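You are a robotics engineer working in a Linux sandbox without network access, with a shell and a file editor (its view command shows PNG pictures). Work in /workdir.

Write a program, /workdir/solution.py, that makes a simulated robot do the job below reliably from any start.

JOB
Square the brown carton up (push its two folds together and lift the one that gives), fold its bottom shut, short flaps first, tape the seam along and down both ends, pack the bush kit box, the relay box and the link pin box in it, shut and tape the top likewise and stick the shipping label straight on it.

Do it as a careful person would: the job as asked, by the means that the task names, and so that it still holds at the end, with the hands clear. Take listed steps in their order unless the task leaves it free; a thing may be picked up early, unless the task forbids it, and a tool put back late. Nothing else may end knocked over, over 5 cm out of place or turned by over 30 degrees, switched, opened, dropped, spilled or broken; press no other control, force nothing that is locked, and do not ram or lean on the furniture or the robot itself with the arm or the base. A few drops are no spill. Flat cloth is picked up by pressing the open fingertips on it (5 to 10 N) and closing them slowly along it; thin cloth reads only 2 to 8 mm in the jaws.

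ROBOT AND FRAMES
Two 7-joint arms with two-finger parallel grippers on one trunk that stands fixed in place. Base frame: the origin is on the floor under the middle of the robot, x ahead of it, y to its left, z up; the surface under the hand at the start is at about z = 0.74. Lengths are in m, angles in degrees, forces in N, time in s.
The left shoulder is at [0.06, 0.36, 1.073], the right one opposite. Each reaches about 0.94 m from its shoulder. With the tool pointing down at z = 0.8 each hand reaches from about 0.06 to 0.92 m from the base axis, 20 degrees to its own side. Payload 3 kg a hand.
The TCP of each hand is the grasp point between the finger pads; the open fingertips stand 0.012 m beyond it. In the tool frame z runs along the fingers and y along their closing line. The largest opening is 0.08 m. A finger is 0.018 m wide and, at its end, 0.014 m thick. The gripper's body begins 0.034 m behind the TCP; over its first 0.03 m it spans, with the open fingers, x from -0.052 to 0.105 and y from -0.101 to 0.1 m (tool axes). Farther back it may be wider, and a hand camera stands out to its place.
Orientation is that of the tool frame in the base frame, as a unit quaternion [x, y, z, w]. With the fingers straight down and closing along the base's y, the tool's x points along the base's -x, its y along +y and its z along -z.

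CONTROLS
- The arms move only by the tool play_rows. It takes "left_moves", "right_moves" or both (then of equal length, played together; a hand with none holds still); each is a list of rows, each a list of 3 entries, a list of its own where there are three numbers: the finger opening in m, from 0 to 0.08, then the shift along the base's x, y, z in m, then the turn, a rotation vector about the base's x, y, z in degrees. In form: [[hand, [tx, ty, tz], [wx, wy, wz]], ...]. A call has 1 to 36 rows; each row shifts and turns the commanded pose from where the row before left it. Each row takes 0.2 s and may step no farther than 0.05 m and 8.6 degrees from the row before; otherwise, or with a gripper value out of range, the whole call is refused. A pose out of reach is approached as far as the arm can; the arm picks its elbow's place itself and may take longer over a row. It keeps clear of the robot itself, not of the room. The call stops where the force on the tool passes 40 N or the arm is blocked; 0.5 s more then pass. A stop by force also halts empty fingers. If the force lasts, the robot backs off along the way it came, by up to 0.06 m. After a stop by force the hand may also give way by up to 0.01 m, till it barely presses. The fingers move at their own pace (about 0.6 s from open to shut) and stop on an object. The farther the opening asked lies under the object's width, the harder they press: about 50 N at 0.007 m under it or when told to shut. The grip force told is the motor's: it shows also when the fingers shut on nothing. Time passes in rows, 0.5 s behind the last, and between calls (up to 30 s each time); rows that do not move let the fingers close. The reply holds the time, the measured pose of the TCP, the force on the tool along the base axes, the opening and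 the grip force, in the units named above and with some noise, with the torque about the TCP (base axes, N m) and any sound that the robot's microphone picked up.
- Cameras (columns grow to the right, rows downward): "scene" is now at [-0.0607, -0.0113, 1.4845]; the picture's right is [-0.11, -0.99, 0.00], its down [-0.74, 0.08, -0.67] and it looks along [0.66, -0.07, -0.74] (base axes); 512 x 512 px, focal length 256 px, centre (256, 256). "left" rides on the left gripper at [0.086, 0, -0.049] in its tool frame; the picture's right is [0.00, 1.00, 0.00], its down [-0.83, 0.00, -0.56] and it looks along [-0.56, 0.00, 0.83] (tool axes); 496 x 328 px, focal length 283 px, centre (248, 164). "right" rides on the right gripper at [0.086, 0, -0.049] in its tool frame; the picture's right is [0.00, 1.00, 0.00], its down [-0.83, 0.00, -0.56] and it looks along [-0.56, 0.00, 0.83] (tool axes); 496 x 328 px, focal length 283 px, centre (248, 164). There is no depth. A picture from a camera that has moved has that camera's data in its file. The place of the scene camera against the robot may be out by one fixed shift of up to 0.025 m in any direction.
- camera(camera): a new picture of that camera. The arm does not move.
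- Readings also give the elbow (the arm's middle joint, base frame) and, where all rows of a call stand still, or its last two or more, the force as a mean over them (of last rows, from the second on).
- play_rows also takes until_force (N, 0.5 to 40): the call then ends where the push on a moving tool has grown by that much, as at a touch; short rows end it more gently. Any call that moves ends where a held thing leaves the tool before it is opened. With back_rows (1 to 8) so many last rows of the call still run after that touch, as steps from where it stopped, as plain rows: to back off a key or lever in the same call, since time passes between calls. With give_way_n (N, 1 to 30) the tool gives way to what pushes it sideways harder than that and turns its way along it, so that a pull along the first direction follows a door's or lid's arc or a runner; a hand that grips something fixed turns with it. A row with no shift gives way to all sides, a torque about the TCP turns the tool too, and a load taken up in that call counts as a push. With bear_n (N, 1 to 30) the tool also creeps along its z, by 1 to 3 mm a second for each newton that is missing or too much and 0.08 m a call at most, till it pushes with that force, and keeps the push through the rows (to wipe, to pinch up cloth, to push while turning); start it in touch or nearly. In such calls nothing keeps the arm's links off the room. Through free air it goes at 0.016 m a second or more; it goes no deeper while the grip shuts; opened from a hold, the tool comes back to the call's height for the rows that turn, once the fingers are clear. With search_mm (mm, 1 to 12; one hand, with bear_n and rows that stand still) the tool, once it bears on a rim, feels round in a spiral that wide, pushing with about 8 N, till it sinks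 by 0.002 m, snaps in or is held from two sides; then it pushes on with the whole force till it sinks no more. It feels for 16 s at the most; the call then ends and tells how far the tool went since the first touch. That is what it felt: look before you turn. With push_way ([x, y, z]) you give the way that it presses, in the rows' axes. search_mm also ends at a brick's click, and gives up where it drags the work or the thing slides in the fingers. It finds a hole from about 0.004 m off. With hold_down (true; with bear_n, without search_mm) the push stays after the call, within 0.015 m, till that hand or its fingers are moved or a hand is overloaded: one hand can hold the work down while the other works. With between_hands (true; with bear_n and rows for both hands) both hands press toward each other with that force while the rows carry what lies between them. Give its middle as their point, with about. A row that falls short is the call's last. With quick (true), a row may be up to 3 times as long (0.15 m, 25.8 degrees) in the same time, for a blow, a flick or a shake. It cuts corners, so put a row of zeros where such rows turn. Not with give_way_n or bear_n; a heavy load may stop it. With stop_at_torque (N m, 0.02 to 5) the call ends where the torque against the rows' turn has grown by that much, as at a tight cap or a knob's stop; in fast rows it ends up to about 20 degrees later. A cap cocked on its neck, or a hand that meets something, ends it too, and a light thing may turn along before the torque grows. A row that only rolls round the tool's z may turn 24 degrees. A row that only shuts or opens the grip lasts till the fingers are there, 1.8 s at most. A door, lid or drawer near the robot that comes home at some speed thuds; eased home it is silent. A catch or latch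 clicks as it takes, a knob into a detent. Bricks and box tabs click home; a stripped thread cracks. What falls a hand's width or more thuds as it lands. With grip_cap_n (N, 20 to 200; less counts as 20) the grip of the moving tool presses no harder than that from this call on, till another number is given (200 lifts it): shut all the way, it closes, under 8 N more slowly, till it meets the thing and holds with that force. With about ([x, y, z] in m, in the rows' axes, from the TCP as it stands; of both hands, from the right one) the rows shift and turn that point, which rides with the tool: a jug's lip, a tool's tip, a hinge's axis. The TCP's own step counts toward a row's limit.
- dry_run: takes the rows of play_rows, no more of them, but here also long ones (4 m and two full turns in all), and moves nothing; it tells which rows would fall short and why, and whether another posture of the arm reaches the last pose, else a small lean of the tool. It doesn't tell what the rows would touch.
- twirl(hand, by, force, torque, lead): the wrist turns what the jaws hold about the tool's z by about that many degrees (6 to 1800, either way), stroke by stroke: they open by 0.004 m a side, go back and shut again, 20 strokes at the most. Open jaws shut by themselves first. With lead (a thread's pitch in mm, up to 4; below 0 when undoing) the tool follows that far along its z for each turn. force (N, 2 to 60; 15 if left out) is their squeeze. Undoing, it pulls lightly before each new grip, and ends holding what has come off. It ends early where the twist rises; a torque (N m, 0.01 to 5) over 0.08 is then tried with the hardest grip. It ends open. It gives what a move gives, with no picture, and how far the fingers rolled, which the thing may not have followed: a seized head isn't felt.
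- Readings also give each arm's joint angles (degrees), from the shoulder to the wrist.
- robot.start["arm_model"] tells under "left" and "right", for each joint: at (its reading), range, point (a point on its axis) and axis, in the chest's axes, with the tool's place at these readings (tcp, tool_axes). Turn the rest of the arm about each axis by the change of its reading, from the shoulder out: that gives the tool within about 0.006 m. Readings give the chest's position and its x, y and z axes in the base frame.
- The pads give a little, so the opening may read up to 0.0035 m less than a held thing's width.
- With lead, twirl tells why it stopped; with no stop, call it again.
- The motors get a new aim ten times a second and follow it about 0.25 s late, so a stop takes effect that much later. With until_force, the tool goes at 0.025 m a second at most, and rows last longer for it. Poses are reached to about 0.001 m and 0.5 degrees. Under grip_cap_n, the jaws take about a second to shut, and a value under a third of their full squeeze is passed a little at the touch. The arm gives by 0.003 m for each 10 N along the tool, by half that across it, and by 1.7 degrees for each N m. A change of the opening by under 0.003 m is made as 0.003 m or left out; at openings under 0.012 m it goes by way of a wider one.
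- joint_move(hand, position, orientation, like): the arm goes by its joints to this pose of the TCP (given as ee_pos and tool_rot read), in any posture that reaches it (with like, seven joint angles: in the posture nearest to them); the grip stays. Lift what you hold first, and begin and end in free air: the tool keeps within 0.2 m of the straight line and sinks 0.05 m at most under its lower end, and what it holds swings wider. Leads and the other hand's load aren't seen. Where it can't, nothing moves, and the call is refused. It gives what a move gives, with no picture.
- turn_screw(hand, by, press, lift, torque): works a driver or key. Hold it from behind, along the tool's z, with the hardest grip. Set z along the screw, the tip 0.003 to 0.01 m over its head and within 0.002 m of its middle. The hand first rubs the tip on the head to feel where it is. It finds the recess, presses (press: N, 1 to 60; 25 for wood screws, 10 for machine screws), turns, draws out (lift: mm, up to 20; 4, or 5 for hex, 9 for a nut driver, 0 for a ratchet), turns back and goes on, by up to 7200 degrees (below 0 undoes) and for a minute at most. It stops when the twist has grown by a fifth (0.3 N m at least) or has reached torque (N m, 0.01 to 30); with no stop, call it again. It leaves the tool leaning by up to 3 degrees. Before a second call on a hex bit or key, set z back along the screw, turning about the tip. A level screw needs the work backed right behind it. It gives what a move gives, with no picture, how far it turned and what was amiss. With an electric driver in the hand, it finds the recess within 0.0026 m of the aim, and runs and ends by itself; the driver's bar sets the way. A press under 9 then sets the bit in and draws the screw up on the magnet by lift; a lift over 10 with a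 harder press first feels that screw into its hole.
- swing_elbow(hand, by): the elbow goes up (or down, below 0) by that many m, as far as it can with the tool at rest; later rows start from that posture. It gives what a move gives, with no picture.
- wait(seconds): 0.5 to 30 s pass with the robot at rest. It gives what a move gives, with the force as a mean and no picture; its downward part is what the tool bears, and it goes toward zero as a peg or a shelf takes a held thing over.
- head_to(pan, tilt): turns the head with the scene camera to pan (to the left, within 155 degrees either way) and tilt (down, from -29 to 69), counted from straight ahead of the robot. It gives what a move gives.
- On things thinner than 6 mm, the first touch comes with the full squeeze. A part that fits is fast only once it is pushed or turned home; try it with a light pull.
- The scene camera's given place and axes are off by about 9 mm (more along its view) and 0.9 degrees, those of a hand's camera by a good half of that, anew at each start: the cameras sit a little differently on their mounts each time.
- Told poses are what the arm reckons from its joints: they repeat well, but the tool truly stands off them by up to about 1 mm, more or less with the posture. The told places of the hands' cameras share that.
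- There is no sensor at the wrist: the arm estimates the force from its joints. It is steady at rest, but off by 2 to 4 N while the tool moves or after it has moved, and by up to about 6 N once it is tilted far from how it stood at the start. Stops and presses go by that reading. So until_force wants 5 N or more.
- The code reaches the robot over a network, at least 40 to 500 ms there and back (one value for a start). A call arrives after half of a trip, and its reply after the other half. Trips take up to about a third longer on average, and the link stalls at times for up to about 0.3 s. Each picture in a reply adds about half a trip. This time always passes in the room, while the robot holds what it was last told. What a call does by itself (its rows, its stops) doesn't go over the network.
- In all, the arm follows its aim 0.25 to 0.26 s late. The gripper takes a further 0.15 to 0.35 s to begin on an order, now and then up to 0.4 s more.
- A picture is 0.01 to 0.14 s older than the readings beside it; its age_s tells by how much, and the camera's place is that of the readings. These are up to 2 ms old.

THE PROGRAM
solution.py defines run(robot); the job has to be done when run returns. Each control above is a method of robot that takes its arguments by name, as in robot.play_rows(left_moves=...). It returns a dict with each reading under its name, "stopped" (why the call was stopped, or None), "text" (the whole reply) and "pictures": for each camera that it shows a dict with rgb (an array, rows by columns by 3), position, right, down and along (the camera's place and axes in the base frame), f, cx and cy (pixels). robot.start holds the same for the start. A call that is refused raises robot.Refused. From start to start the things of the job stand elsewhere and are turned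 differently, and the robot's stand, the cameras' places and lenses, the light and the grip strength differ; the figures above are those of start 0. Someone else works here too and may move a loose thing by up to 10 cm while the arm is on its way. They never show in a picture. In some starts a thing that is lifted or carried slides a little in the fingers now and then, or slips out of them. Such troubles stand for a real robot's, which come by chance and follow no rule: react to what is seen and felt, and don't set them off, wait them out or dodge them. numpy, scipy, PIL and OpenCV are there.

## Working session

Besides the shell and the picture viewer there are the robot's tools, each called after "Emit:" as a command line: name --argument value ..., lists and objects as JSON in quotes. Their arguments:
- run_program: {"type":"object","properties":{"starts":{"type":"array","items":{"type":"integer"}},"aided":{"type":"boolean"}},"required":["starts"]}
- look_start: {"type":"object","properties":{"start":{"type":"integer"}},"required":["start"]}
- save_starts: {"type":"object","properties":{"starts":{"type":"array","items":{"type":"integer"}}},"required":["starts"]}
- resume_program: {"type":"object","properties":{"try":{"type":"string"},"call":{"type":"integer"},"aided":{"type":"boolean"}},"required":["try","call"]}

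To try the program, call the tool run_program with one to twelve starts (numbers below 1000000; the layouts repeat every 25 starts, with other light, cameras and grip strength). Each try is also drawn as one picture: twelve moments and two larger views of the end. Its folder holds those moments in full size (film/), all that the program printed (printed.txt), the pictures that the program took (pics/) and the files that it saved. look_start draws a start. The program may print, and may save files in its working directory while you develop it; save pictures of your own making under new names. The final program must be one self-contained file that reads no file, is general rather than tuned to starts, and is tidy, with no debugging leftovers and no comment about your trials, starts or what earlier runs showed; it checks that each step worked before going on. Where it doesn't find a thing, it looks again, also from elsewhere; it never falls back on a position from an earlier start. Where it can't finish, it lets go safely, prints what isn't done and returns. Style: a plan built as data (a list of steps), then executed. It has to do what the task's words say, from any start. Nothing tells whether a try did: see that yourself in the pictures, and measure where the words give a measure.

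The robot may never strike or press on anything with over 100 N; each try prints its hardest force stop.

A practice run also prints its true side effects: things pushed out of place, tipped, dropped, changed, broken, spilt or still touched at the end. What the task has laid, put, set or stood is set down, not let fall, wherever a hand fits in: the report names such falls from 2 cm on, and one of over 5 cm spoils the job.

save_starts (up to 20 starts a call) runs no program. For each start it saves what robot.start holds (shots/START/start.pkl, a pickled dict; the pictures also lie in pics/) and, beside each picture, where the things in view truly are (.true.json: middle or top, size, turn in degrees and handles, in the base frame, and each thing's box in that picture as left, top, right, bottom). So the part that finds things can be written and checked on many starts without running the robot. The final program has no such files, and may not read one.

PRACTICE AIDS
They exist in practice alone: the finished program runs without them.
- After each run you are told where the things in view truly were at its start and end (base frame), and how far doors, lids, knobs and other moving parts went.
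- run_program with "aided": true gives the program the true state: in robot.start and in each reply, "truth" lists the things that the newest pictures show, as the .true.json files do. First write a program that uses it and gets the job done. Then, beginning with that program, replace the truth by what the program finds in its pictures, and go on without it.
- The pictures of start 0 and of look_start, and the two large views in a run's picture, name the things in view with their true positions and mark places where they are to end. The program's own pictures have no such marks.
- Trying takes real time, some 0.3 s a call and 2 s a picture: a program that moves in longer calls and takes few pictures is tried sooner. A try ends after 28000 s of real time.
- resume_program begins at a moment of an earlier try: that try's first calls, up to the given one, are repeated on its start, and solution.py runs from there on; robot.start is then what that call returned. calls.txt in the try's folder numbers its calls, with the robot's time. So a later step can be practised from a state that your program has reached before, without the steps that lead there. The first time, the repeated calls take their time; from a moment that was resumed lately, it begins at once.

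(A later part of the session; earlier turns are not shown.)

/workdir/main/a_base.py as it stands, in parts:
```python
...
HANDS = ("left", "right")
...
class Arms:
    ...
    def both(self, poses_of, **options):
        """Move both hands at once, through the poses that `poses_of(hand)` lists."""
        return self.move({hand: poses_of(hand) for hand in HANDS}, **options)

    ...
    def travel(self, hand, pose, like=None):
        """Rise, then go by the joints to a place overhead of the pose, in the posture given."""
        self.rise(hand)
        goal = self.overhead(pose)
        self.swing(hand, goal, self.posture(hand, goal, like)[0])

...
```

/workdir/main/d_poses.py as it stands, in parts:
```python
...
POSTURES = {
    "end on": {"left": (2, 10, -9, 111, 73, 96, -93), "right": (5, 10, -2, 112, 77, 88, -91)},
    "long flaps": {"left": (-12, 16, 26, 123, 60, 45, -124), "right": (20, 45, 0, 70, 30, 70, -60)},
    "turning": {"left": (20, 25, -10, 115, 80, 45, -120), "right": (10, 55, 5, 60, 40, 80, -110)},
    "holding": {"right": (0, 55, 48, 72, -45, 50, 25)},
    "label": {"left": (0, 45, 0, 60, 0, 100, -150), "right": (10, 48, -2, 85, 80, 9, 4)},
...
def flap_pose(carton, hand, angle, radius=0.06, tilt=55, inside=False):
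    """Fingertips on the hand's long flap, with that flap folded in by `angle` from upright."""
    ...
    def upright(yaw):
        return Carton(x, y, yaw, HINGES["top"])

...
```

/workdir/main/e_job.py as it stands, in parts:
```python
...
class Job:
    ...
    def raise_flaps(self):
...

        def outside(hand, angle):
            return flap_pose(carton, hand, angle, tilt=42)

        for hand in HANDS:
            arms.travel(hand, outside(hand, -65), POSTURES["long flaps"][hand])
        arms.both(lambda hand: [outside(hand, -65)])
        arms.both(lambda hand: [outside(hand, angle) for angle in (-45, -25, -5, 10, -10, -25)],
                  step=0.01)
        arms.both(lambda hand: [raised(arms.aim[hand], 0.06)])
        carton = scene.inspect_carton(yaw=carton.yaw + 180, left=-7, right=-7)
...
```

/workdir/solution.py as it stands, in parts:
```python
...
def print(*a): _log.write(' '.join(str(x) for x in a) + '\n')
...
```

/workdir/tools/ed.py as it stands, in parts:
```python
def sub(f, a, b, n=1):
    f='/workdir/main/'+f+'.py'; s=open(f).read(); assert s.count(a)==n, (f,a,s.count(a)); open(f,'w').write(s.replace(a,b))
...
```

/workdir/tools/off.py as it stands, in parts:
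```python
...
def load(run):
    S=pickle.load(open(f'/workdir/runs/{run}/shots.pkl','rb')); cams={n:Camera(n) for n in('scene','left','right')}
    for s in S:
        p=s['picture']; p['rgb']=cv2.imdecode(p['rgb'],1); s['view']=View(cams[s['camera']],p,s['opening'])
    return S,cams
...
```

```bash
cd /workdir && cat main/c_scene.py main/d_poses.py
```

```text
# ---------------------------------------------------------------------------------------------
# Finding things
# ---------------------------------------------------------------------------------------------

CARTON_DOUBT = dict(x=0.03, y=0.03, yaw=15, skew=6, left=20, right=20, short=20)


def vantage(target, side, distance, slant=32):
    """The hand pose whose camera sees the target from that side, `slant` off the vertical."""
    R = tool(side + 180, slant - 32)
    eye = target + distance * (way(side) * sin(slant) + UP * cos(slant))
    return Pose(eye - R @ CAMERA_AT, R, WIDE_OPEN)


def blocks_of(name, place):
    blocks = THINGS[name].blocks
    if name in BOXES:
        blocks = [(0, 0, place.size[0] / 2, place.size[1] / 2, place.size[2])]
    elif name == "carton":
        spread = FLAP * sin(max(-place.left, -place.right, 0))
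        upright = FLAP * cos(np.clip(min(place.left, place.right, place.short), 0, 85))
        blocks = [(0, 0, HALF_LENGTH, HALF_WIDTH + spread, place.z + upright - TABLE)]
    return [Obstacle(*(middle(place) + way(place.yaw) * x + way(place.yaw + 90) * y)[:2],
                     place.yaw, half_x, half_y, TABLE + height)
            for x, y, half_x, half_y, height in blocks]


def rim_of(name, place):
    """Points round the foot of a thing."""
    ring = np.array([(a, b, 0) for a, b, _ in block(*[np.linspace(-1, 1, 9)] * 2, (0,))
                     if max(abs(a), abs(b)) == 1])
    return np.vstack([vec(item.x, item.y, TABLE)
                      + ring * (item.half_x, item.half_y, 0) @ turn(UP, item.yaw).T
                      for item in blocks_of(name, place)])


class Scene:
    """Looks for the things on the table and keeps track of where they are."""

    def __init__(self, arms):
        self.arms = arms
        self.cameras = {name: Camera(name) for name in ("scene",) + HANDS}
        self.places = {}
        self.carton = None
        self.views = []
        self.near, self.left, self.right = 0.45, 0.8, -0.8
        self.board = (1.1, -0.3, 0.3)

    def snap(self, name):
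        picture = self.arms.call("camera", camera=name)["pictures"][name]
        opening = self.arms.opening(name) if name in HANDS else None
        return View(self.cameras[name], picture, opening)

    def overview(self):
        self.arms.rest(*HANDS)
        return self.snap("scene")

    def view_of(self, hand, target, side, distance, slant=32):
        """A picture of the target, from as near to the given place as the hand can safely get."""
        obstacles = self.obstacles()
        for farther in (0, 0.06, 0.12, 0.2):
            for heading, more in ((side, 0), (side, 12), (side, 24), (180, 0), (180, 24)):
                pose = vantage(target, heading, distance + farther, slant + more)
                if clearance([pose], obstacles) > 0.012 and self.arms.can_reach(hand, pose):
                    self.arms.reach(hand, pose)
                    return self.snap(hand)
        raise Trouble(f"the {hand} hand finds no place to look from")

    def on_table(self, x, y, margin=0.0):
        return self.near + margin < x < 1.1 and self.right + margin < y < self.left - margin

    def obstacles(self, *ignored):
        foot, low, high = self.board
        found = [Obstacle(foot + 0.1 + 0.4 * height, (low + high) / 2, 0, 0.1, (high - low) / 2,
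                          TABLE + height + 0.04) for height in np.arange(0, 0.26, 0.04)]
        for name, place in self.places.items():
            if name not in ignored:
                found += blocks_of(name, place)
        return found + (blocks_of("carton", self.carton) if self.carton else [])

    def spot(self, name, view, around=None, size=None):
        """Where the thing seems to be in one picture, or None."""
        def allowed(x, y):
            close = around is None or np.hypot(x - around.x, y - around.y) < 0.16
            return close and self.on_table(x, y, -0.03)

        size = size or BOXES.get(name, [None])[0]
        guess = self.carton if name == "carton" else Place(0, 0, 0, THINGS[name].foot, 0, size)
        place = sketch(view, name, guess, allowed)
        usual = {"flat carton": -90, "carton": guess.yaw}.get(name, 0)
        return place and place._replace(yaw=wrap(place.yaw, THINGS[name].period, usual))

    def search(self, name):
        """Find a thing roughly: with the head camera, or else from over parts of the table."""
        place = self.spot(name, self.overview())
        for hand in HANDS:
            for y in (0.1, 0.35, 0.55):
                if place is None:
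                    target = vec(0.76, y * SIDE[hand], TABLE)
                    place = self.spot(name, self.view_of(hand, target, 180, 0.48))
            self.arms.rest(hand)
        require(place is not None, f"the {name} is not to be seen")
        return place

    def locate(self, name):
        """Where the thing was last seen; it is searched for if it has been lost."""
        if name not in self.places:
            self.places[name] = self.search(name)
        return self.places[name]

    def measure(self, name, view, around):
        """The thing's place in one close picture, whichever way it lies, or None."""
        best, best_share = None, 0.5
        for size in BOXES.get(name, [None]):
            guess = best_share < 0.9 and self.spot(name, view, around, size)
            if guess:
                place, share = fit([view], THINGS[name], guess, dict(x=0.02, y=0.02, yaw=15))
                if share > best_share:
                    best, best_share = place, share + 0.1
        return best

    def inspect(self, name, hand, side=180):
        """Measure a thing from close by; look elsewhere if it is no longer where it was."""
        thing = THINGS[name]
        for _ in range(4):
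            known = self.places.pop(name, None) or self.search(name)
            away = middle(known) - middle(self.carton or known)
            if name in BOXES and 0 < np.hypot(*away[:2]) < 0.3:
                side = np.degrees(np.arctan2(away[1], away[0]))
            view = self.view_of(hand, middle(known, thing.height), side, thing.distance)
            place = self.measure(name, view, known)
            if place:
                self.places[name] = place
                if np.hypot(place.x - known.x, place.y - known.y) < 0.04:
                    return place
        raise Trouble(f"the {name} cannot be made out")

    def in_fingers(self, name, hand, hold, size):
        """Where a held box seems to be, counted from where it would be with this hold on it."""
        view, now = self.snap(hand), self.arms.measured(hand)
        back = hold.R @ now.R.T
        view.position, view.axes = hold.p + back @ (view.position - now.p), back @ view.axes
        place, share = fit([view], THINGS[name], Place(0, 0, 0, 0, 0, size),
                           dict(x=0.01, y=0.002, z=0.005, dip=6), reaches=(40, 25, 15, 8, 5, 4, 3))
        require(share > 0.3, f"the {name} does not sit in the fingers as it should")
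        return place

    def in_carton(self, name, hand):
        """Whether a box is to be seen in the open carton, from either of two sides."""
        carton = self.carton
        floor = block((-0.11, 0.11), (-0.075, 0.075), (-0.09, -0.03)) @ turn(UP, carton.yaw).T
        for side in (180, 90 * SIDE[hand]):
            view = self.view_of(hand, middle(carton, -0.06), side, 0.36, 22)
            seen = view.mask(THINGS[name].colour) & view.cover([middle(carton) + floor])
            print('   inside', seen.sum())
            if seen.sum() > 200:
                return True
        return False

    def tape_shows(self, view, points):
        """Whether tape lies on the carton at these points, with bare card to both sides."""
        warmth = view.chroma[..., 0] - view.chroma[..., 2]
        aside = way(self.carton.yaw + 90) * 0.042
        on, left, right = (view.sample(warmth, points + aside * side) for side in (0, 1, -1))
        return np.median(on - (left + right) / 2) > 0.025

    def inspect_tape(self):
        """Check that the tape runs along the seam and down both ends."""
        carton = self.carton
        for hand, end in (("left", 1), ("right", -1)):
            self.arms.rest(other(hand))
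            edge = middle(carton) + way(carton.yaw) * HALF_LENGTH * end
            side = carton.yaw + (40 if hand == "left" else -160)
            view = self.view_of(hand, edge - UP * 0.02, side, 0.27, 50)
            for first, last in ((edge - UP * 0.03, edge - UP * 0.045), (edge, middle(carton))):
                require(self.tape_shows(view, np.linspace(first, last, 30)), "some tape is missing")

    def inspect_carton(self, **expected):
        """Measure the squared-up carton and its flaps, from both sides."""
        thing = THINGS["carton"]
        self.carton = self.carton._replace(**expected)
        for attempt in range(3):
            guess = self.search("carton") if attempt else self.carton
            self.arms.rise(*HANDS)
            self.views = [self.view_of(hand, middle(guess, thing.height), 125 * SIDE[hand],
                                       thing.distance, 36) for hand in HANDS]
            carton, share = fit(self.views, thing, guess, CARTON_DOUBT)
            if share > 0.45:
                self.carton = carton
                return carton
        raise Trouble("the carton cannot be made out")

    def calibrate(self):
        """Learn how the three cameras sit, from the flat carton's outline in several pictures."""
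        name, doubt = "flat carton", dict(x=0.05, y=0.05, yaw=15)
        flat = self.search(name)
        views = [self.snap("scene")]
        views += [self.view_of(hand, middle(flat), 90 * SIDE[hand], 0.52) for hand in HANDS]
        flat, _ = fit(views, THINGS[name], self.spot(name, views[1]) or flat, doubt, True)
        for hand in reversed(HANDS):
            self.arms.rest(other(hand))
            corner = middle(flat) - way(flat.yaw) * 0.15 * SIDE[hand] - way(flat.yaw + 90) * 0.09
            views += [self.view_of(hand, corner, side * SIDE[hand], 0.24) for side in (180, 20)]
        flat, share = fit(views, THINGS[name], flat, doubt, True)
        require(share > 0.75, "the flat carton's outline is unclear")
        self.places[name] = flat

    def survey(self):
        """Find the table's edges, the leaflet's board and all the things of the job."""
        self.arms.call("head_to", pan=0, tilt=42)
        self.calibrate()
        view = self.overview()
        self.near, self.left, self.right = table_edges(view)
        self.board = board_foot(view)
        for name in (*BOXES, "tape gun", "label"):
            place = self.spot(name, view) or self.search(name)
            doubt = dict(x=0.005, y=0.005, yaw=8)
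            self.places[name] = fit([view], THINGS[name], place, doubt, reaches=(3, 2))[0]
        self.inspect("label", "right")
        self.arms.rest("right")


# ---------------------------------------------------------------------------------------------
# Hand poses for the work on the carton
# ---------------------------------------------------------------------------------------------

# The height of the upper long flaps' hinges while the carton stands upside down, and upright.
HINGES = {"bottom": TABLE + 0.1775, "top": TABLE + 0.1035}

# The height at which the hands hold the carton when it first stands.
STANDING = TABLE + 0.133

# The seam's heading for taping and labelling, at which both arms reach well.
TAPING = 25.0

# Joint angles near those that each kind of work needs.
POSTURES = {
    "end on": {"left": (2, 10, -9, 111, 73, 96, -93), "right": (5, 10, -2, 112, 77, 88, -91)},
    "long flaps": {"left": (-12, 16, 26, 123, 60, 45, -124), "right": (20, 45, 0, 70, 30, 70, -60)},
    "turning": {"left": (20, 25, -10, 115, 80, 45, -120), "right": (10, 55, 5, 60, 40, 80, -110)},
    "holding": {"right": (0, 55, 48, 72, -45, 50, 25)},
    "label": {"left": (0, 45, 0, 60, 0, 100, -150), "right": (10, 48, -2, 85, 80, 9, 4)},
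}

# Stages of opening the flat carton: the angle between its two lower walls, how far the longer
# one is lifted, the squeeze, the left and right tool's tilt, and how far the push has moved
# from the fingers' sides to their tips. The carton is sheared past square, as it springs back.
OPENING = [(2, 0, -15, 0, 0, 0), (2, 0, 6, 0, 0, 0), (2, 0, 28, 0, 0, 0), (6, 0, 28, 0, 0, 0),
           (12, 0, 20, 0, 0, 0), (25, 0, 12, 0, 0, 0), (40, 6, 9, 3, 3, 0), (55, 16, 8, 8, 10, 0),
           (70, 27, 7, 12, 16, 0), (90, 34, 7, 20, 22, 0), (105, 39, 7, 32, 32, 0),
           (120, 42, 7, 48, 48, 0.3), (135, 43, 8, 65, 65, 0.7), (135, 43, 12, 80, 80, 1)]


def opening_pose(flat, hand, stage):
    """Fingers on one fold of the flat carton, pushing it toward the other fold."""
    angle, lift, squeeze, left_tilt, right_tilt, tips = stage
    along = way(flat.yaw)
    knee = middle(flat, 0.003) + along * 0.035 - way(flat.yaw + 90) * 0.008
    short = along * cos(angle - lift) + UP * sin(angle - lift)
    left = knee + 0.22 * (UP * sin(lift) - along * cos(lift)) + 0.006 * tips * short
    right = knee + (0.15 - 0.006 * tips) * short
    push = unit(right - left) * squeeze / 1700
    if hand == "left":
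        fold, R, depth = left + push, tool(flat.yaw, left_tilt), 0.0105
    else:
        fold, R, depth = right - push, tool(flat.yaw + 180, right_tilt), 0.0052
    return Pose(fold + R @ vec(0.009 * (1 - tips), 0, -depth * (1 - tips) - 0.014 * tips), R, 0.04)


def standing_pose(flat, hand, point, roll, apart=0.0):
    """The hand while the opened carton is carried to a point and rolled onto its top flaps."""
    left, right = (opening_pose(flat, side, OPENING[-1]).p for side in HANDS)
    frame = turn(UP, (-90 - flat.yaw) * roll / 90) @ turn(way(flat.yaw), -roll)
    offset = ((left - right) / 2 - way(flat.yaw) * apart) * SIDE[hand]
    R = tool(flat.yaw + 90 - 90 * SIDE[hand], 80 + 10 * min(roll / 45, 1))
    return Pose(point + frame @ offset, frame @ R, 0.04)


def end_on_pose(carton, hand, lower, upper, depth):
    """Fingers that reach in over one end of a carton whose seam runs from right to left.

    The two fingers are given as (inward, upward) from the hinge of the near long flap.
    """
    inward, across = -SIDE[hand] * way(carton.yaw), way(carton.yaw - 90)
    pointing = inward * cos(15) - UP * sin(15)
    hinge = (middle(carton) - way(carton.yaw - 90 - carton.skew) * 0.0755
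             + inward * (depth - 0.11))
    first, second = (hinge + across * a + UP * b + inward * (b - lower[1]) * sin(15) / cos(15)
                     for a, b in (lower, upper))
    R = axes(unit(np.cross(first - second, pointing)) * SIDE[hand], pointing)
    opening = np.clip(np.linalg.norm(second - first) - FINGER_THICKNESS, 0, WIDE_OPEN)
    return Pose((first + second) / 2 - R[:, 2] * 0.006, R, opening)


def flap_pose(carton, hand, angle, radius=0.06, tilt=55, inside=False):
    """Fingertips on the hand's long flap, with that flap folded in by `angle` from upright."""
    heading = carton.yaw - 90 * SIDE[hand]
    inward = way(heading)
    normal = (UP * sin(angle) - inward * cos(angle)) * (-1 if inside else 1)
    point = (middle(carton) - inward * 0.076 + normal * 0.002
             + (inward * sin(angle) + UP * cos(angle)) * radius)
    return fingertips_at(point, tool(heading, tilt), 0.06 if inside else WIDE_OPEN, normal)


def on_top(carton, along, across=0.0, height=0.0):
    """A point over the shut flaps, counted from the middle of the seam."""
    return middle(carton, 0.001 + height) + way(carton.yaw) * along + way(carton.yaw + 90) * across


def pressing_pose(point, heading, tilt, grip):
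    return fingertips_at(point, tool(heading, tilt), grip, UP)


# The right hand presses both long flaps down and turns aside to make room for the gun:
# its heading from the seam's, its tilt, its height over the shut flaps and its opening.
HOLDING = [(0, 20, 0.075, 0.08), (0, 20, 0.03, 0.08), (0, 20, 0.015, 0.06), (0, 20, 0.005, 0.04),
           (0, 20, -0.002, 0.025), (30, 25, -0.002, 0.025), (55, 28, -0.002, 0.04),
           (76, 30, -0.002, 0.06), (76, 45, -0.003, 0.06), (72, 45, -0.005, 0.054)]

# The way of the gun's roller: along the seam, over the shut flaps, and the gun's lean. Each part
# but the first begins where the roller has felt its way onto a face of the carton.
STROKE = {
    "approach": [(-0.155, -0.06, -15), (-0.134, -0.06, -15)],
    "near end": [(-0.116, -0.06, -15), (-0.116, -0.004, -15), (-0.115, 0.006, -15),
                 (-0.112, 0.014, -15), (-0.108, 0.026, -15), (-0.1, 0.026, -15), (-0.1, 0.02, -15)],
    "onto the top": [(-0.1, 0.0115, -15), (-0.085, 0.012, -15)],
    "seam": [(-0.03, 0.0125, 0), (0.03, 0.0125, 15), (0.08, 0.011, 35)],
    "round the edge": [(0.11, 0.009, 50), (0.125, 0.009, 50), (0.136, 0.002, 50),
                       (0.138, -0.008, 50), (0.133, -0.009, 50)],
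    "far end": [(0.119, -0.009, 50), (0.118, -0.06, 50)],
    "away": [(0.15, -0.056, 35), (0.155, 0.04, 30)],
}
GUN_HOLD = Pose(GUN_GRIP, tool(0))


def taping_pose(carton, along, height, lean, across=0.0):
    """The hand that holds the gun with its roller there, leaning forward by `lean`."""
    gun = axes(-UP * cos(lean) - way(carton.yaw) * sin(lean), way(carton.yaw + 90))
    return Pose(on_top(carton, along, across, height) + gun @ (GUN_GRIP - GUN_ROLLER),
                gun @ GUN_HOLD.R)


def clamping_pose(hand, point, yaw, roll, tilt, press):
    """Fingertips on one long wall, opposite those of the other hand, rolled about their line."""
    frame = turn(UP, yaw) @ turn(LEFT, roll)
    R = tool(-90 * SIDE[hand], 90 - tilt)
    wall = HALF_WIDTH - press + FINGER_HALF_WIDTH * abs(sin(tilt))
    return Pose(point + frame @ (LEFT * SIDE[hand] * wall - R[:, 2] * FINGER_TIP), frame @ R, 0.07)


def label_pose(point, heading, pitch, grip=None):
    """Fingertips at a point, one over the other, pointing along the heading and down."""
    R = axes(way(heading + 90), way(heading) * cos(pitch) - UP * sin(pitch))
    return fingertips_at(point, R, grip)


def lowest_poses(x, y):
    """The poses that come closest to other things, when the carton is worked on at this place."""
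    def upright(yaw):
        return Carton(x, y, yaw, HINGES["top"])

    poses = [taping_pose(upright(TAPING), 0.14, -0.06, lean)._replace(grip=0.02)
             for lean in (50, 30)]
    poses.append(flap_pose(upright(TAPING), "right", 0, 0.004, 40))
    for hand in HANDS:
        poses += [standing_pose(Place(x, y, -90), hand, vec(x, y, STANDING), 90, 0.075),
                  end_on_pose(upright(90), hand, (0.058, 0.02), (-0.006, 0.06), -0.05),
                  end_on_pose(upright(90), hand, (0.058, 0.005), (-0.023, 0.052), 0.024),
                  flap_pose(upright(0), hand, -65, tilt=40),
                  flap_pose(upright(TAPING), hand, -25),
                  clamping_pose(hand, vec(x + 0.045, y, TABLE + 0.085), 0, 180, -14, -0.03),
                  clamping_pose(hand, vec(x - 0.04, y, TABLE + 0.15), TAPING, 0, 12, -0.03)]
    return poses


# How a box is held: the camera's heading from the box's own, how far the fingers swing toward
# the camera and sideways, how far along the box they are and how deep their tips reach.
Grasp = namedtuple("Grasp", "side tilt roll shift depth")


def box_pose(place, grasp):
    length, width, height = place.size
    heading, skew = place.yaw + grasp.side, wrap(grasp.side, 90)
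    span = width if abs(wrap(grasp.side, 180)) < 45 else length
    R = turn(way(heading), grasp.roll) @ tool(heading, grasp.tilt, 1)
    point = middle(place, height + FINGER_TIP - grasp.depth) + way(heading - skew) * grasp.shift
    return Pose(point, R, min(span + 0.022 + 0.03 * abs(sin(skew)), WIDE_OPEN))


def box_grasps(place, hand):
    """The ways to take a box, each with a measure of how awkward it is; the plainest first."""
    length = place.size[0]
    found = []
    for side, skew, tilt, roll, shift, depth in block(
            range(0, 360, 90 if length < 0.06 else 180), (0, -25, 25), (0, -20, 20, -35, 35, 48),
            (0, -15, 15), (0, -0.2, 0.2, -0.33, 0.33), (0.022, 0.016)):
        swing = abs(wrap(SIDE[hand] * (place.yaw + side + skew) - 115))
        if swing < 150 and abs(shift) * length < length / 2 - 0.012:
            cost = (swing / 60 + side % 180 / 30 + abs(skew) / 6 + abs(tilt) / 15 + abs(roll) / 4
                    + abs(shift) * 6 - depth * 200)
            found.append((cost, Grasp(side + skew, tilt, roll, shift * length, depth)))
    return sorted(found)
```

```bash
cd /workdir && cat main/dev.py; cat tools/L; ls runs | tail -8; tools/B from=064:12 last=21 v=17,20,21
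```

```text
# ======================= development harness (not part of the final program) ==================
import os, pickle, time, base64, traceback, zlib
_log = open('log.txt', 'w', buffering=1)
def print(*a): _log.write(' '.join(str(x) for x in a) + '\n')
def r3(v, k=3): return str(np.round(np.asarray(v, float), k).tolist()).replace(' ', '')
def ri(v): return str(np.round(np.asarray(v, float)).astype(int).tolist()).replace(' ', '')
SHOTS = []
class Spy:
    def __init__(s, robot, n=0):
        s.robot = robot; s.start = robot.start; s.Refused = robot.Refused; s.n = n; s.truth = {}; s.last = dict(robot.start); s.verbose = s.trace = False
    def __getattr__(s, name):
        if name.startswith('__'): raise AttributeError(name)
        def call(**kw):
            try: rep = getattr(s.robot, name)(**kw)
            except s.Refused as e:
                print('   REFUSED', name, str(e)[:80]); raise
            finally: s.n += 1
            s.last.update(rep)
            if name == 'camera':
                t = rep.get('truth') or []; t = t['things'] if isinstance(t, dict) else t
                s.truth.update({x['name']: x for x in t}); c = kw['camera']; p = dict(rep['pictures'][c])
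                p['rgb'] = cv2.imencode('.png', p['rgb'])[1]
                SHOTS.append(dict(n=s.n, camera=c, picture=p, opening=rep.get(c + '_grip_width'), truth={x['name']: x for x in t}, step=STEP[0], hand=[s.last.get(c + k) for k in ('_ee_pos', '_tool_rot')]))
            snd = [l[7:].strip() for l in rep['text'].split('\n') if l.startswith('heard')]
            if snd and (s.verbose or any(w.strip() != 'rip' for x in snd for w in x.split(','))): print('   #%d heard' % s.n, *snd)
            if rep['stopped'] and 'as was asked' not in rep['stopped']: print('   #%d STOP' % s.n, rep['stopped'][:90], ri(s.last['left_wrist_force']), ri(s.last['right_wrist_force']))
            for k in rep:
                if 'out of reach' in k: print('   #%d FAR' % s.n, k[:5], str(rep[k])[:60], ri(s.last[k.split()[0] + '_joint angles']))
            if s.verbose and name != 'camera': print('   #%d' % s.n, name[:4], *['%s %s F%s g%.3f q%s' % (h[0], r3(s.last[h + '_ee_pos']), ri(s.last[h + '_wrist_force']), s.last[h + '_grip_width'], ri(s.last[h + '_joint angles'])) for h in HANDS if h + '_moves' in kw or kw.get('hand') == h])
            return rep
        return call
STEP = ['']; SPY = [None]
def true_place(name):
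    T = SPY[0].truth
    if name == 'flat carton':
        t = T.get('brown carton inside')
        if t: u, a = way(t['yaw']), way(t['yaw'] + 90); p = vec(*t['top']) + 0.075 * u + 0.045 * a; return p[0], p[1], t['yaw']
    t = T.get({'tape gun': 'red tape gun', 'label': 'shipping label'}.get(name, name))
    if t and 'centre' in t: return t['centre'][0], t['centre'][1], t['yaw'] + 90 * (name in ('label', 'relay box'))
def true_carton():
    T = SPY[0].truth; o = []
    t = T.get('brown carton inside')
    if t: o.append('%s %d' % (r3(t['top']), t['yaw']))
    for k in ('bottom', 'top'):
        o.append(k[0] + ':' + ','.join('%d' % T[n]['now'] if n in T else '-' for n in ('brown carton %s %s flap' % (w, k) for w in ('front', 'back', 'left', 'right'))))
    if 'brown carton left wall' in T: o.append('w%d' % T['brown carton left wall']['now'])
    return ' '.join(o)
_fit = fit
def fit(views, thing, guess, doubt, *a, **kw):
    place, share = _fit(views, thing, guess, doubt, *a, **kw)
    name = next((n for n, t in THINGS.items() if t is thing), '?'); t = true_place(name) if SPY[0] else None
    if guess[:4] == (0, 0, 0, 0): print('   held', name, r3(vec(place.x, place.y, place.z) * 1e3, 1), r3([place.yaw, place.dip], 1), 'q%.2f' % share)
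    elif name == 'carton': print('   fit carton', r3(place[:2], 4), '%.1f z%.3f' % place[2:4], ri(place[4:]), 'q%.2f' % share, '| true', true_carton())
    else: print('   fit', name, r3(place[:2]), '%.1f' % place.yaw, 'q%.2f' % share, 'err %.1f %.1f %.1f' % ((place.x - t[0]) * 1e3, (place.y - t[1]) * 1e3, wrap(place.yaw - t[2], thing.period)) if t else '')
    return place, share
_move = Arms.move
def traced_move(self, paths, *a, **kw):
    if not SPY[0] or not SPY[0].trace or 'until_force' in kw or 'bear_n' in kw: return _move(self, paths, *a, **kw)
    for goals in zip(*paths.values()):
        _move(self, {h: [g] for h, g in zip(paths, goals)}, *a, **kw)
        if kw.get('step', 1) <= 0.02:
            self.robot.camera(camera='scene'); print('   #%d' % SPY[0].n, *['%s%s' % (h[0], ri(self.force(h))) for h in paths], true_carton())
    return False
Arms.move = traced_move
def save_shots(): pickle.dump(SHOTS, open('shots.pkl', 'wb'))

def pack_state(job):
    sc = job.scene
    return dict(aim={h: tuple(p) for h, p in job.arms.aim.items()}, job={k: v for k, v in vars(job).items() if k not in ('arms', 'scene', 'put_back')},
                scene={k: v for k, v in vars(sc).items() if k not in ('arms', 'cameras', 'views', 'places', 'carton')}, places={k: tuple(v) for k, v in sc.places.items()},
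                carton=sc.carton and tuple(sc.carton), cams={k: (c.mount, c.table) for k, c in sc.cameras.items()})
def unpack_state(job, st):
    sc = job.scene; job.arms.aim = {h: Pose(*p) for h, p in st['aim'].items()}; vars(job).update(st['job']); vars(sc).update(st['scene'])
    sc.places = {k: Place(*v[:5], v[5] if len(v) > 5 else BOXES.get(k, [None])[0]) for k, v in st['places'].items()}; sc.carton = st['carton'] and Carton(*st['carton'])
    for k, (m, t) in st['cams'].items(): sc.cameras[k].mount, sc.cameras[k].table = m, t
def run(robot):
    st = pickle.loads(base64.b64decode(STATE)) if STATE else None
    SPY[0] = robot = Spy(robot, st['n'] if st else 0); job = Job(robot); t0 = time.time(); first = [st['step'] if st else 0]; fails = [0]
    if st: unpack_state(job, st)
    def wrapped(i, step):
        def action(job, *a):
            if i < first[0] or i in SKIP: return
            first[0] = 0
            name = 'state%d.pkl' % i
            while os.path.exists(name): name = name[:-4] + 'r.pkl'
            pickle.dump({**pack_state(job), 'n': robot.n, 'step': i}, open(name, 'wb')); STEP[0] = step.goal; robot.verbose = i in VERBOSE; robot.trace = i in TRACE
            if i > LAST: raise SystemExit
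            print('[%d] %s #%d t%.0f real %.0f' % (i, step.goal, robot.n, robot.last['clock'], time.time() - t0))
            try: step.action(job, *a)
            except Trouble as e:
                print('   TROUBLE #%d' % robot.n, e, '@', ','.join('%s:%d' % (f.name, f.lineno) for f in traceback.extract_tb(e.__traceback__)[1:3])); fails[0] += 1
                if fails[0] >= TRIES: raise SystemExit
                raise
            if i == 0: print('   site', r3(job.site[:2]), 'table', r3([job.scene.near, job.scene.left, job.scene.right]), r3(job.scene.board))
        return step._replace(action=action)
    try: print('GAVE UP' if execute(job, [wrapped(i, s) for i, s in enumerate(PLAN)]) else 'DONE')
    except SystemExit: pass
    except Exception: print(traceback.format_exc()[-700:])
    print('end #%d t%.0f real %.0f' % (robot.n, robot.last['clock'], time.time() - t0)); save_shots()
#!/bin/bash
d=$(ls -d /workdir/runs/*/ | tail -1); echo $d; cut -c1-${W:-230} $d/log.txt | tail -${1:-60}
063_start4
064_start4
065_start4
066_start4
067_start4
068_start4
069_start4
070_start4
resume 064_start4 call 302 | calls.txt: 325 663.3 s play_rows
```

```bash
cd /workdir && tools/B from=064:12 last=21 v=21 t=17 tries=2
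```

```text
resume 064_start4 call 302 | calls.txt: 325 663.3 s play_rows
```

Emit:
resume_program --try "064_start4" --call 302 --aided true

```text
start 4: the program ran to its end; ended at 767 s after 73 calls; force stops 2, the hardest at 48 N; side effects: none; picture: runs/071_start4/film.png
truly, at the start (base frame, m): brown carton middle [0.74, 0.127, 0.742], turned -90.0 degrees; bush kit box middle [0.668, -0.238, 0.758], turned -120.0 degrees; brown carton inside top [0.695, 0.127, 0.818], turned -90.0 degrees; relay box middle [0.574, 0.24, 0.758], turned 89.0 degrees; link pin box middle [0.898, 0.127, 0.755], turned 98.0 degrees; shipping label middle [0.8, -0.292, 0.815], turned -70.0 degrees; brown carton right bottom flap middle [0.656, -0.058, 0.744], turned to -0.0 degrees (shut 90.0, open 0.0); label feeder middle [0.824, -0.284, 0.777], turned -70.0 degrees; brown carton back bottom flap middle [0.652, -0.023, 0.751], turned to 0.0 degrees (shut 90.0, open 0.0); brown carton right wall middle [0.741, -0.058, 0.744], turned to 2.0 degrees (shut 90.0, open 0.0); brown carton back wall middle [0.741, -0.022, 0.751], turned to 178.0 degrees (shut 90.0, open 0.0); brown carton left bottom flap middle [0.655, 0.162, 0.748], turned to 0.0 degrees (shut 90.0, open 0.0); brown carton right top flap middle [0.826, -0.057, 0.744], turned to -0.0 degrees (shut 90.0, open 0.0); brown carton front bottom flap middle [0.651, 0.127, 0.742], turned to 0.0 degrees (shut 90.0, open 0.0); brown carton back top flap middle [0.829, -0.022, 0.751], turned to 0.0 degrees (shut 90.0, open 0.0); brown carton left wall middle [0.739, 0.163, 0.748], turned to 2.0 degrees (shut 90.0, open 0.0)
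truly, at the end (base frame, m): brown carton middle [0.66, 0.121, 0.792], turned 2.0 degrees; bush kit box middle [0.66, 0.072, 0.762], turned -88.0 degrees; relay box middle [0.667, -0.005, 0.762], turned 3.0 degrees; link pin box middle [0.659, 0.063, 0.795], turned 92.0 degrees; shipping label middle [0.8, -0.292, 0.815], turned -70.0 degrees; brown carton front top flap middle [0.659, 0.147, 0.87], turned to -44.6 degrees (shut 90.0, open 0.0); brown carton back top flap middle [0.663, -0.06, 0.87], turned to -45.7 degrees (shut 90.0, open 0.0); brown carton back wall middle [0.662, -0.033, 0.792], turned to 89.3 degrees (shut 90.0, open 0.0); brown carton right top flap middle [0.774, 0.047, 0.877], turned to -1.4 degrees (shut 90.0, open 0.0); brown carton left top flap middle [0.549, 0.041, 0.877], turned to 0.0 degrees (shut 90.0, open 0.0); brown carton front bottom flap middle [0.661, 0.082, 0.742], turned to 90.2 degrees (shut 90.0, open 0.0); brown carton back bottom flap middle [0.661, 0.005, 0.742], turned to 90.2 degrees (shut 90.0, open 0.0); brown carton right wall middle [0.773, 0.047, 0.792], turned to 90.7 degrees (shut 90.0, open 0.0); brown carton left wall middle [0.549, 0.041, 0.792], turned to 90.7 degrees (shut 90.0, open 0.0); brown carton right bottom flap middle [0.735, 0.046, 0.746], turned to 89.9 degrees (shut 90.0, open 0.0); brown carton left bottom flap middle [0.587, 0.041, 0.746], turned to 89.9 degrees (shut 90.0, open 0.0)
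truly, parts that move: brown carton right bottom flap turns from 90 (shut) to 0 (open) degrees: -0 at the start, -0 to 89.9 on the way, 89.9 at the end; brown carton back bottom flap turns from 90 (shut) to 0 (open) degrees: 0 at the start, 0 to 90.2 on the way, 90.2 at the end; brown carton right wall turns from 90 (shut) to 0 (open) degrees: 2 at the start, 2 to 90.7 on the way, 90.7 at the end; brown carton back wall turns from 90 (shut) to 0 (open) degrees: 178 at the start, 89.3 to 178 on the way, 89.3 at the end; brown carton left bottom flap turns from 90 (shut) to 0 (open) degrees: 0 at the start, 0 to 89.9 on the way, 89.9 at the end; brown carton right top flap turns from 90 (shut) to 0 (open) degrees: -0 at the start, -1.7 to -0 on the way, -1.4 at the end; brown carton front bottom flap turns from 90 (shut) to 0 (open) degrees: 0 at the start, 0 to 90.2 on the way, 90.2 at the end; brown carton back top flap turns from 90 (shut) to 0 (open) degrees: 0 at the start, -48.5 to 0 on the way, -45.7 at the end
```

```bash
cd /workdir && W=170 tools/L 90
```

```text
/workdir/runs/071_start4/
[12] pack the relay box #302 t609 real 0
   fit relay box [0.659,0.586] -90.1 q1.00 err -1.3 0.8 -0.1
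   held relay box [0.2,0.1,-4.2] [0.0,-2.0] q1.00
   held relay box [0.6,-0.3,-3.7] [0.0,-2.2] q0.94
   top 0.7832662243505552
   inside 1542
[13] pack the bush kit box #320 t647 real 37
   fit bush kit box [0.66,-0.51] -89.6 q0.99 err 0.4 -0.6 0.4
   held bush kit box [-0.4,0.8,-5.0] [0.0,-1.5] q0.98
   held bush kit box [-1.5,0.5,-6.7] [0.0,0.4] q0.98
   top 0.7791932423373862
   inside 1602
[14] pack the link pin box #338 t686 real 78
   fit link pin box [0.76,0.602] -90.1 q1.00 err -1.4 1.8 -0.1
   held link pin box [-2.6,0.1,-5.2] [0.0,-1.5] q0.94
   held link pin box [-3.7,0.2,-6.7] [0.0,-1.7] q0.96
   top 0.8075418201558711
   inside 1415
[15] raise the top flaps #356 t725 real 118
   #359 STOP stopped in row 6 (left hand): the force on the tool passed its limit at 47 N (the readings [2,0,-1] [1,0,2]
   TROUBLE #359 stopped in row 6 (left hand): the force on the tool passed its limit at 47 N (the readings are from after the stop); the commanded pose is now the measure
Could not raise the top flaps: stopped in row 6 (left hand): the force on the tool passed its limit at 47 N (the readings are from after the stop); the commanded pose is 
   fit carton [0.6611,0.043] 1.6 z0.844 [2,-45,-48,2] q0.74 | true [0.661,0.041,0.748] 1 b:90,90,89,89 t:-45,-45,0,-1 w90
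[15] raise the top flaps #372 t759 real 142
   #375 STOP stopped in row 6 (left hand): the force on the tool passed its limit at 48 N (the readings [2,1,-1] [-1,0,1]
   TROUBLE #375 stopped in row 6 (left hand): the force on the tool passed its limit at 48 N (the readings are from after the stop); the commanded pose is now the measure
end #375 t767 real 148
```

```bash
cd /workdir && ls runs/071_start4 runs/071_start4/film; sed -n 355,378p runs/071_start4/calls.txt | cut -c1-200; grep -n "raise" -A6 runs/06[5-9]*/log.txt | cut -c1-200 | head -40
```

```text
runs/071_start4:
calls.txt
film
film.png
log.txt
pics
printed.txt
shots.pkl
solution.py
state12.pkl
state13.pkl
state14.pkl
state15.pkl
state15r.pkl

runs/071_start4/film:
00_609s.png
01_609s.png
02_642s.png
03_642s.png
04_677s.png
05_677s.png
06_716s.png
07_716s.png
08_754s.png
09_754s.png
10_767s.png
11_767s.png
355 725.4 s play_rows
356 725.7 s camera
357 730.1 s joint_move
358 734.0 s joint_move
359 736.2 s play_rows
360 737.2 s play_rows
361 738.8 s play_rows
362 739.9 s play_rows
363 741.7 s play_rows
364 744.0 s play_rows
365 747.5 s joint_move
366 751.5 s joint_move
367 754.0 s joint_move
368 755.8 s play_rows
369 756.1 s camera
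370 757.8 s joint_move
371 758.9 s play_rows
372 759.2 s camera
373 762.0 s joint_move
374 764.7 s joint_move
375 766.9 s play_rows
runs/067_start4/log.txt:19:[15] raise the top flaps #356 t727 real 105
runs/067_start4/log.txt-20-   fit carton [0.6622,0.044] 181.6 z0.844 [1,-11,-4,3] q0.79 | true [0.662,0.044,0.748] 1 b:90,90,89,89 t:-7,-14,0,0 w90
runs/067_start4/log.txt-21-[16] turn the carton's ends to the hands #368 t752 real 123
runs/067_start4/log.txt-22-   fit carton [0.6599,0.0401] 90.1 z0.844 [1,-16,-5,3] q0.83 | true [0.659,0.039,0.748] -90 b:90,90,89,89 t:-7,-14,0,0 w90
runs/067_start4/log.txt-23-[17] fold the short top flaps #383 t778 real 148
runs/067_start4/log.txt-24-   fit carton [0.6672,0.0403] 90.3 z0.844 [0,4,-4,101] q0.66 | true [0.666,0.039,0.748] -90 b:90,90,89,89 t:-8,6,72,59 w90
runs/067_start4/log.txt-25-   TROUBLE #397 the short flaps have sprung back @ fold_short_flaps:1427,require:19
--
runs/069_start4/log.txt:19:[15] raise the top flaps #356 t722 real 113
runs/069_start4/log.txt-20-   fit carton [0.663,0.0396] 181.4 z0.844 [1,-7,-8,3] q0.84 | true [0.663,0.039,0.748] 1 b:90,90,89,89 t:-12,-9,0,0 w90
runs/069_start4/log.txt-21-[16] turn the carton's ends to the hands #368 t748 real 133
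runs/069_start4/log.txt-22-   fit carton [0.6606,0.0387] 90.4 z0.844 [0,7,-9,3] q0.73 | true [0.659,0.038,0.748] -90 b:90,90,89,89 t:-12,-9,0,0 w90
runs/069_start4/log.txt-23-[17] fold the short top flaps #383 t773 real 162
runs/069_start4/log.txt-24-   #384 join l [0.602,0.208,1.133] F[-1,0,-2] g0.080 q[-2,4,-3,120,76,85,-93]
runs/069_start4/log.txt-25-   #385 join r [0.604,-0.131,1.133] F[-1,2,0] g0.080 q[5,5,0,119,80,78,-91]
```

View /workdir/runs/071_start4/film.png

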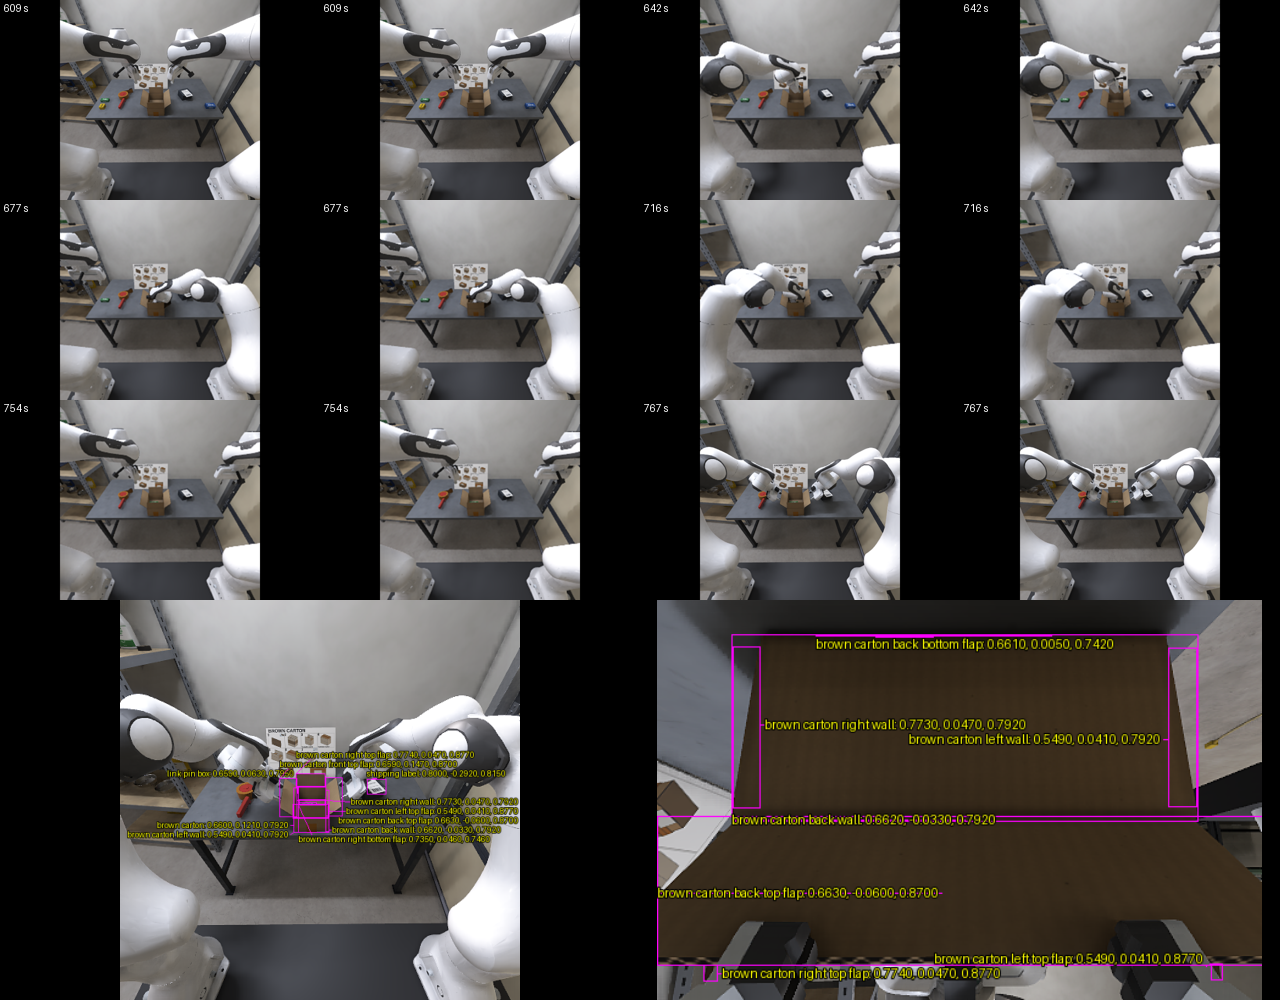

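```bash
cd /workdir && diff <(grep -A18 "def raise_flaps" runs/069_start4/solution.py) <(grep -A18 "def raise_flaps" solution.py); diff runs/069_start4/solution.py solution.py | grep -v STATE | cut -c1-160 | head -80; python - <<'E'
import pickle
for r in ('069','071'):
    s=pickle.load(open(f'/workdir/runs/{r}_start4/state15.pkl','rb')); print(r,s['carton'],s['places'])
E
cat runs/071_start4/printed.txt | head; tail -3 runs/071_start4/calls.txt
```

```text
1402c1402,1406
<         """Press both short flaps down from the ends, and fold one long flap over them."""
---
>         """Press both short flaps down from the ends, and crease one long flap over them.
> 
>         The lower fingers stay on the short flaps and keep the carton from sliding. They start
>         under the long flap, and step out beyond its edge before it is pressed flat.
>         """
1405c1409
<         inner = 0.058 - np.clip(-FLAP * sin(carton.left) - 0.008, 0, 0.013)
---
>         under, beyond = 0.058 - np.clip(-FLAP * sin(carton.left) - 0.008, 0, 0.013), 0.094
1408c1412
<             return (inner, height), (inner - 0.081, height + 0.047), depth
---
>             return (under, height), (under - 0.081, height + 0.047), depth
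1410,1412c1414,1416
<         def folding(angle, height=0.004, depth=0.024):
<             return (inner, height), (0.058 * sin(angle) - 0.011 * cos(angle),
<                                      0.058 * cos(angle) + 0.011 * sin(angle)), depth
---
>         def folding(angle, inward, height=0.004, depth=0.024):
>             return (inward, height), (0.058 * sin(angle) - 0.011 * cos(angle),
>                                       0.058 * cos(angle) + 0.011 * sin(angle)), depth
1414c1418
<         def through(*stages, **options):
---
>         def through(*stages, step=0.008, spin=3):
1416c1420
<                       **options)
---
>                       step=step, spin=spin, ramp=True)
1422,1427c1426,1434
<         through(level(0.05, 0.012), level(0.032, 0.024), level(0.005, 0.024), step=0.008, ramp=True)
<         through(*(folding(angle) for angle in (0, 20, 40, 58, 70, 45, 20)), folding(20, 0.02),
<                 step=0.008, spin=3, ramp=True)
<         through(folding(20, 0.02, -0.06), step=0.02)
<         carton = scene.inspect_carton(left=32, right=0, short=85)
<         require(carton.left > 15 and carton.short > 50, "the short flaps have sprung back")
---
>         through(level(0.05, 0.012), level(0.032, 0.024), level(0.005, 0.024))
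>         through(*(folding(angle, under) for angle in (0, 20, 40, 58, 70, 50)),
>                 folding(32, under, 0.011))
>         through(folding(32, beyond, 0.011), folding(32, beyond), step=0.004)
>         through(*(folding(angle, beyond) for angle in (50, 70, 90)),
>                 *(folding(angle, beyond, 0.012) for angle in (75, 55, 32)))
>         through(folding(32, beyond, 0.02), folding(32, beyond, 0.02, -0.06), step=0.02)
>         carton = scene.inspect_carton(left=40, right=carton.right, short=85)
>         require(carton.left > 20 and carton.short > 50, "the short flaps have sprung back")
1845,1846c1852,1853
< LAST=17
< VERBOSE=[17]
---
> LAST=21
> VERBOSE=[21]
1849c1856
< TRIES=1
---
> TRIES=2
069 (np.float64(0.6596107699314915), np.float64(0.04065143653657567), np.float64(1.2606462478917075), 0.8435, np.float64(1.2752725778975524), np.float64(-45.73540854893703), np.float64(-46.95168393236903), np.float64(3.320720652693913)) {'label': (np.float64(0.8002555684024198), np.float64(-0.2930239946330449), np.float64(20.085830941549595), 0.815, 0.0, None), 'tape gun': (np.float64(0.7815781273858218), np.float64(0.40104855079503876), np.float64(-5.762622754626644), 0.74, 0.0, None)}
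071 (np.float64(0.6596107699314915), np.float64(0.04065143653657567), np.float64(1.2606462478917075), 0.8435, np.float64(1.2752725778975524), np.float64(-45.73540854893703), np.float64(-46.95168393236903), np.float64(3.320720652693913)) {'label': (np.float64(0.8002555684024198), np.float64(-0.2930239946330449), np.float64(20.085830941549595), 0.815, 0.0, None), 'tape gun': (np.float64(0.7815781273858218), np.float64(0.40104855079503876), np.float64(-5.762622754626644), 0.74, 0.0, None)}
373 762.0 s joint_move
374 764.7 s joint_move
375 766.9 s play_rows
```

```bash
cd /workdir && python - <<'E'
exec(open('tools/ed.py').read())
sub('e_job','''        def outside(hand, angle):
            return flap_pose(carton, hand, angle, tilt=42)

        for hand in HANDS:
            arms.travel(hand, outside(hand, -65), POSTURES["long flaps"][hand])
        arms.both(lambda hand: [outside(hand, -65)])
        arms.both(lambda hand: [outside(hand, angle) for angle in (-45, -25, -5, 10, -10, -25)],
                  step=0.01)
''','''        def outside(hand, angle, radius=0.06):
            return flap_pose(carton, hand, angle, radius, 42)

        for hand in HANDS:
            arms.travel(hand, outside(hand, -68, 0.078), POSTURES["long flaps"][hand])
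        arms.both(lambda hand: [outside(hand, -68, 0.078)])
        arms.both(lambda hand: [outside(hand, angle)
                                for angle in (-68, -45, -25, -5, 10, -10, -25)], step=0.01)
''')
sub('d_poses','flap_pose(upright(0), hand, -65, tilt=40)','flap_pose(upright(0), hand, -68, 0.078, 42)')
E
cat tools/ed.py; tools/B from=064:12 last=21 v=21 t=17 tries=2
```

```text
def sub(f, a, b, n=1):
    f='/workdir/main/'+f+'.py'; s=open(f).read(); assert s.count(a)==n, (f,a,s.count(a)); open(f,'w').write(s.replace(a,b))
def between(f, a, b, new):
    f='/workdir/main/'+f+'.py'; s=open(f).read(); i=s.index(a); j=s.index(b,i) if b else len(s); open(f,'w').write(s[:i]+new+s[j:])
resume 064_start4 call 302 | calls.txt: 325 663.3 s play_rows
```

Emit:
resume_program --try "064_start4" --call 302 --aided true

```text
start 4: the program ran to its end; ended at 864 s after 146 calls; force stops 0; side effects: none; picture: runs/072_start4/film.png
truly, at the start (base frame, m): brown carton middle [0.74, 0.127, 0.742], turned -90.0 degrees; bush kit box middle [0.668, -0.238, 0.758], turned -120.0 degrees; brown carton inside top [0.695, 0.127, 0.818], turned -90.0 degrees; relay box middle [0.574, 0.24, 0.758], turned 89.0 degrees; link pin box middle [0.898, 0.127, 0.755], turned 98.0 degrees; shipping label middle [0.8, -0.292, 0.815], turned -70.0 degrees; brown carton right bottom flap middle [0.656, -0.058, 0.744], turned to -0.0 degrees (shut 90.0, open 0.0); label feeder middle [0.824, -0.284, 0.777], turned -70.0 degrees; brown carton back bottom flap middle [0.652, -0.023, 0.751], turned to 0.0 degrees (shut 90.0, open 0.0); brown carton right wall middle [0.741, -0.058, 0.744], turned to 2.0 degrees (shut 90.0, open 0.0); brown carton back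 wall middle [0.741, -0.022, 0.751], turned to 178.0 degrees (shut 90.0, open 0.0); brown carton left bottom flap middle [0.655, 0.162, 0.748], turned to 0.0 degrees (shut 90.0, open 0.0); brown carton right top flap middle [0.826, -0.057, 0.744], turned to -0.0 degrees (shut 90.0, open 0.0); brown carton front bottom flap middle [0.651, 0.127, 0.742], turned to 0.0 degrees (shut 90.0, open 0.0); brown carton back top flap middle [0.829, -0.022, 0.751], turned to 0.0 degrees (shut 90.0, open 0.0); brown carton left wall middle [0.739, 0.163, 0.748], turned to 2.0 degrees (shut 90.0, open 0.0)
truly, at the end (base frame, m): brown carton middle [0.789, 0.037, 0.792], turned -91.0 degrees; link pin box middle [0.729, 0.038, 0.794], turned 0.0 degrees; shipping label middle [0.8, -0.292, 0.815], turned -70.0 degrees; brown carton front top flap middle [0.797, 0.037, 0.88], turned to -11.3 degrees (shut 90.0, open 0.0); brown carton back top flap middle [0.646, 0.04, 0.88], turned to 15.8 degrees (shut 90.0, open 0.0); brown carton left top flap middle [0.713, 0.113, 0.844], turned to 82.0 degrees (shut 90.0, open 0.0); brown carton right top flap middle [0.712, -0.036, 0.847], turned to 77.6 degrees (shut 90.0, open 0.0); brown carton left wall middle [0.714, 0.151, 0.792], turned to 90.6 degrees (shut 90.0, open 0.0); brown carton back wall middle [0.636, 0.04, 0.792], turned to 89.4 degrees (shut 90.0, open 0.0); brown carton right wall middle [0.711, -0.073, 0.792], turned to 90.6 degrees (shut 90.0, open 0.0); brown carton back bottom flap middle [0.674, 0.04, 0.742], turned to 90.0 degrees (shut 90.0, open 0.0); brown carton right bottom flap middle [0.712, -0.035, 0.745], turned to 89.7 degrees (shut 90.0, open 0.0); carton leaflet middle [1.079, 0.112, 0.873], turned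 -89.0 degrees
truly, parts that move: brown carton right bottom flap turns from 90 (shut) to 0 (open) degrees: -0 at the start, -0 to 89.9 on the way, 89.7 at the end; brown carton back bottom flap turns from 90 (shut) to 0 (open) degrees: 0 at the start, 0 to 90.2 on the way, 90 at the end; brown carton right wall turns from 90 (shut) to 0 (open) degrees: 2 at the start, 2 to 90.6 on the way, 90.6 at the end; brown carton back wall turns from 90 (shut) to 0 (open) degrees: 178 at the start, 89.4 to 178 on the way, 89.4 at the end; brown carton left bottom flap turns from 90 (shut) to 0 (open) degrees: 0 at the start, 0 to 89.9 on the way, 89.7 at the end; brown carton right top flap turns from 90 (shut) to 0 (open) degrees: -0 at the start, -0.7 to 93.4 on the way, 77.6 at the end; brown carton front bottom flap turns from 90 (shut) to 0 (open) degrees: 0 at the start, 0 to 90.2 on the way, 90.1 at the end; brown carton back top flap turns from 90 (shut) to 0 (open) degrees: 0 at the start, -45.7 to 67.8 on the way, 15.8 at the end
```

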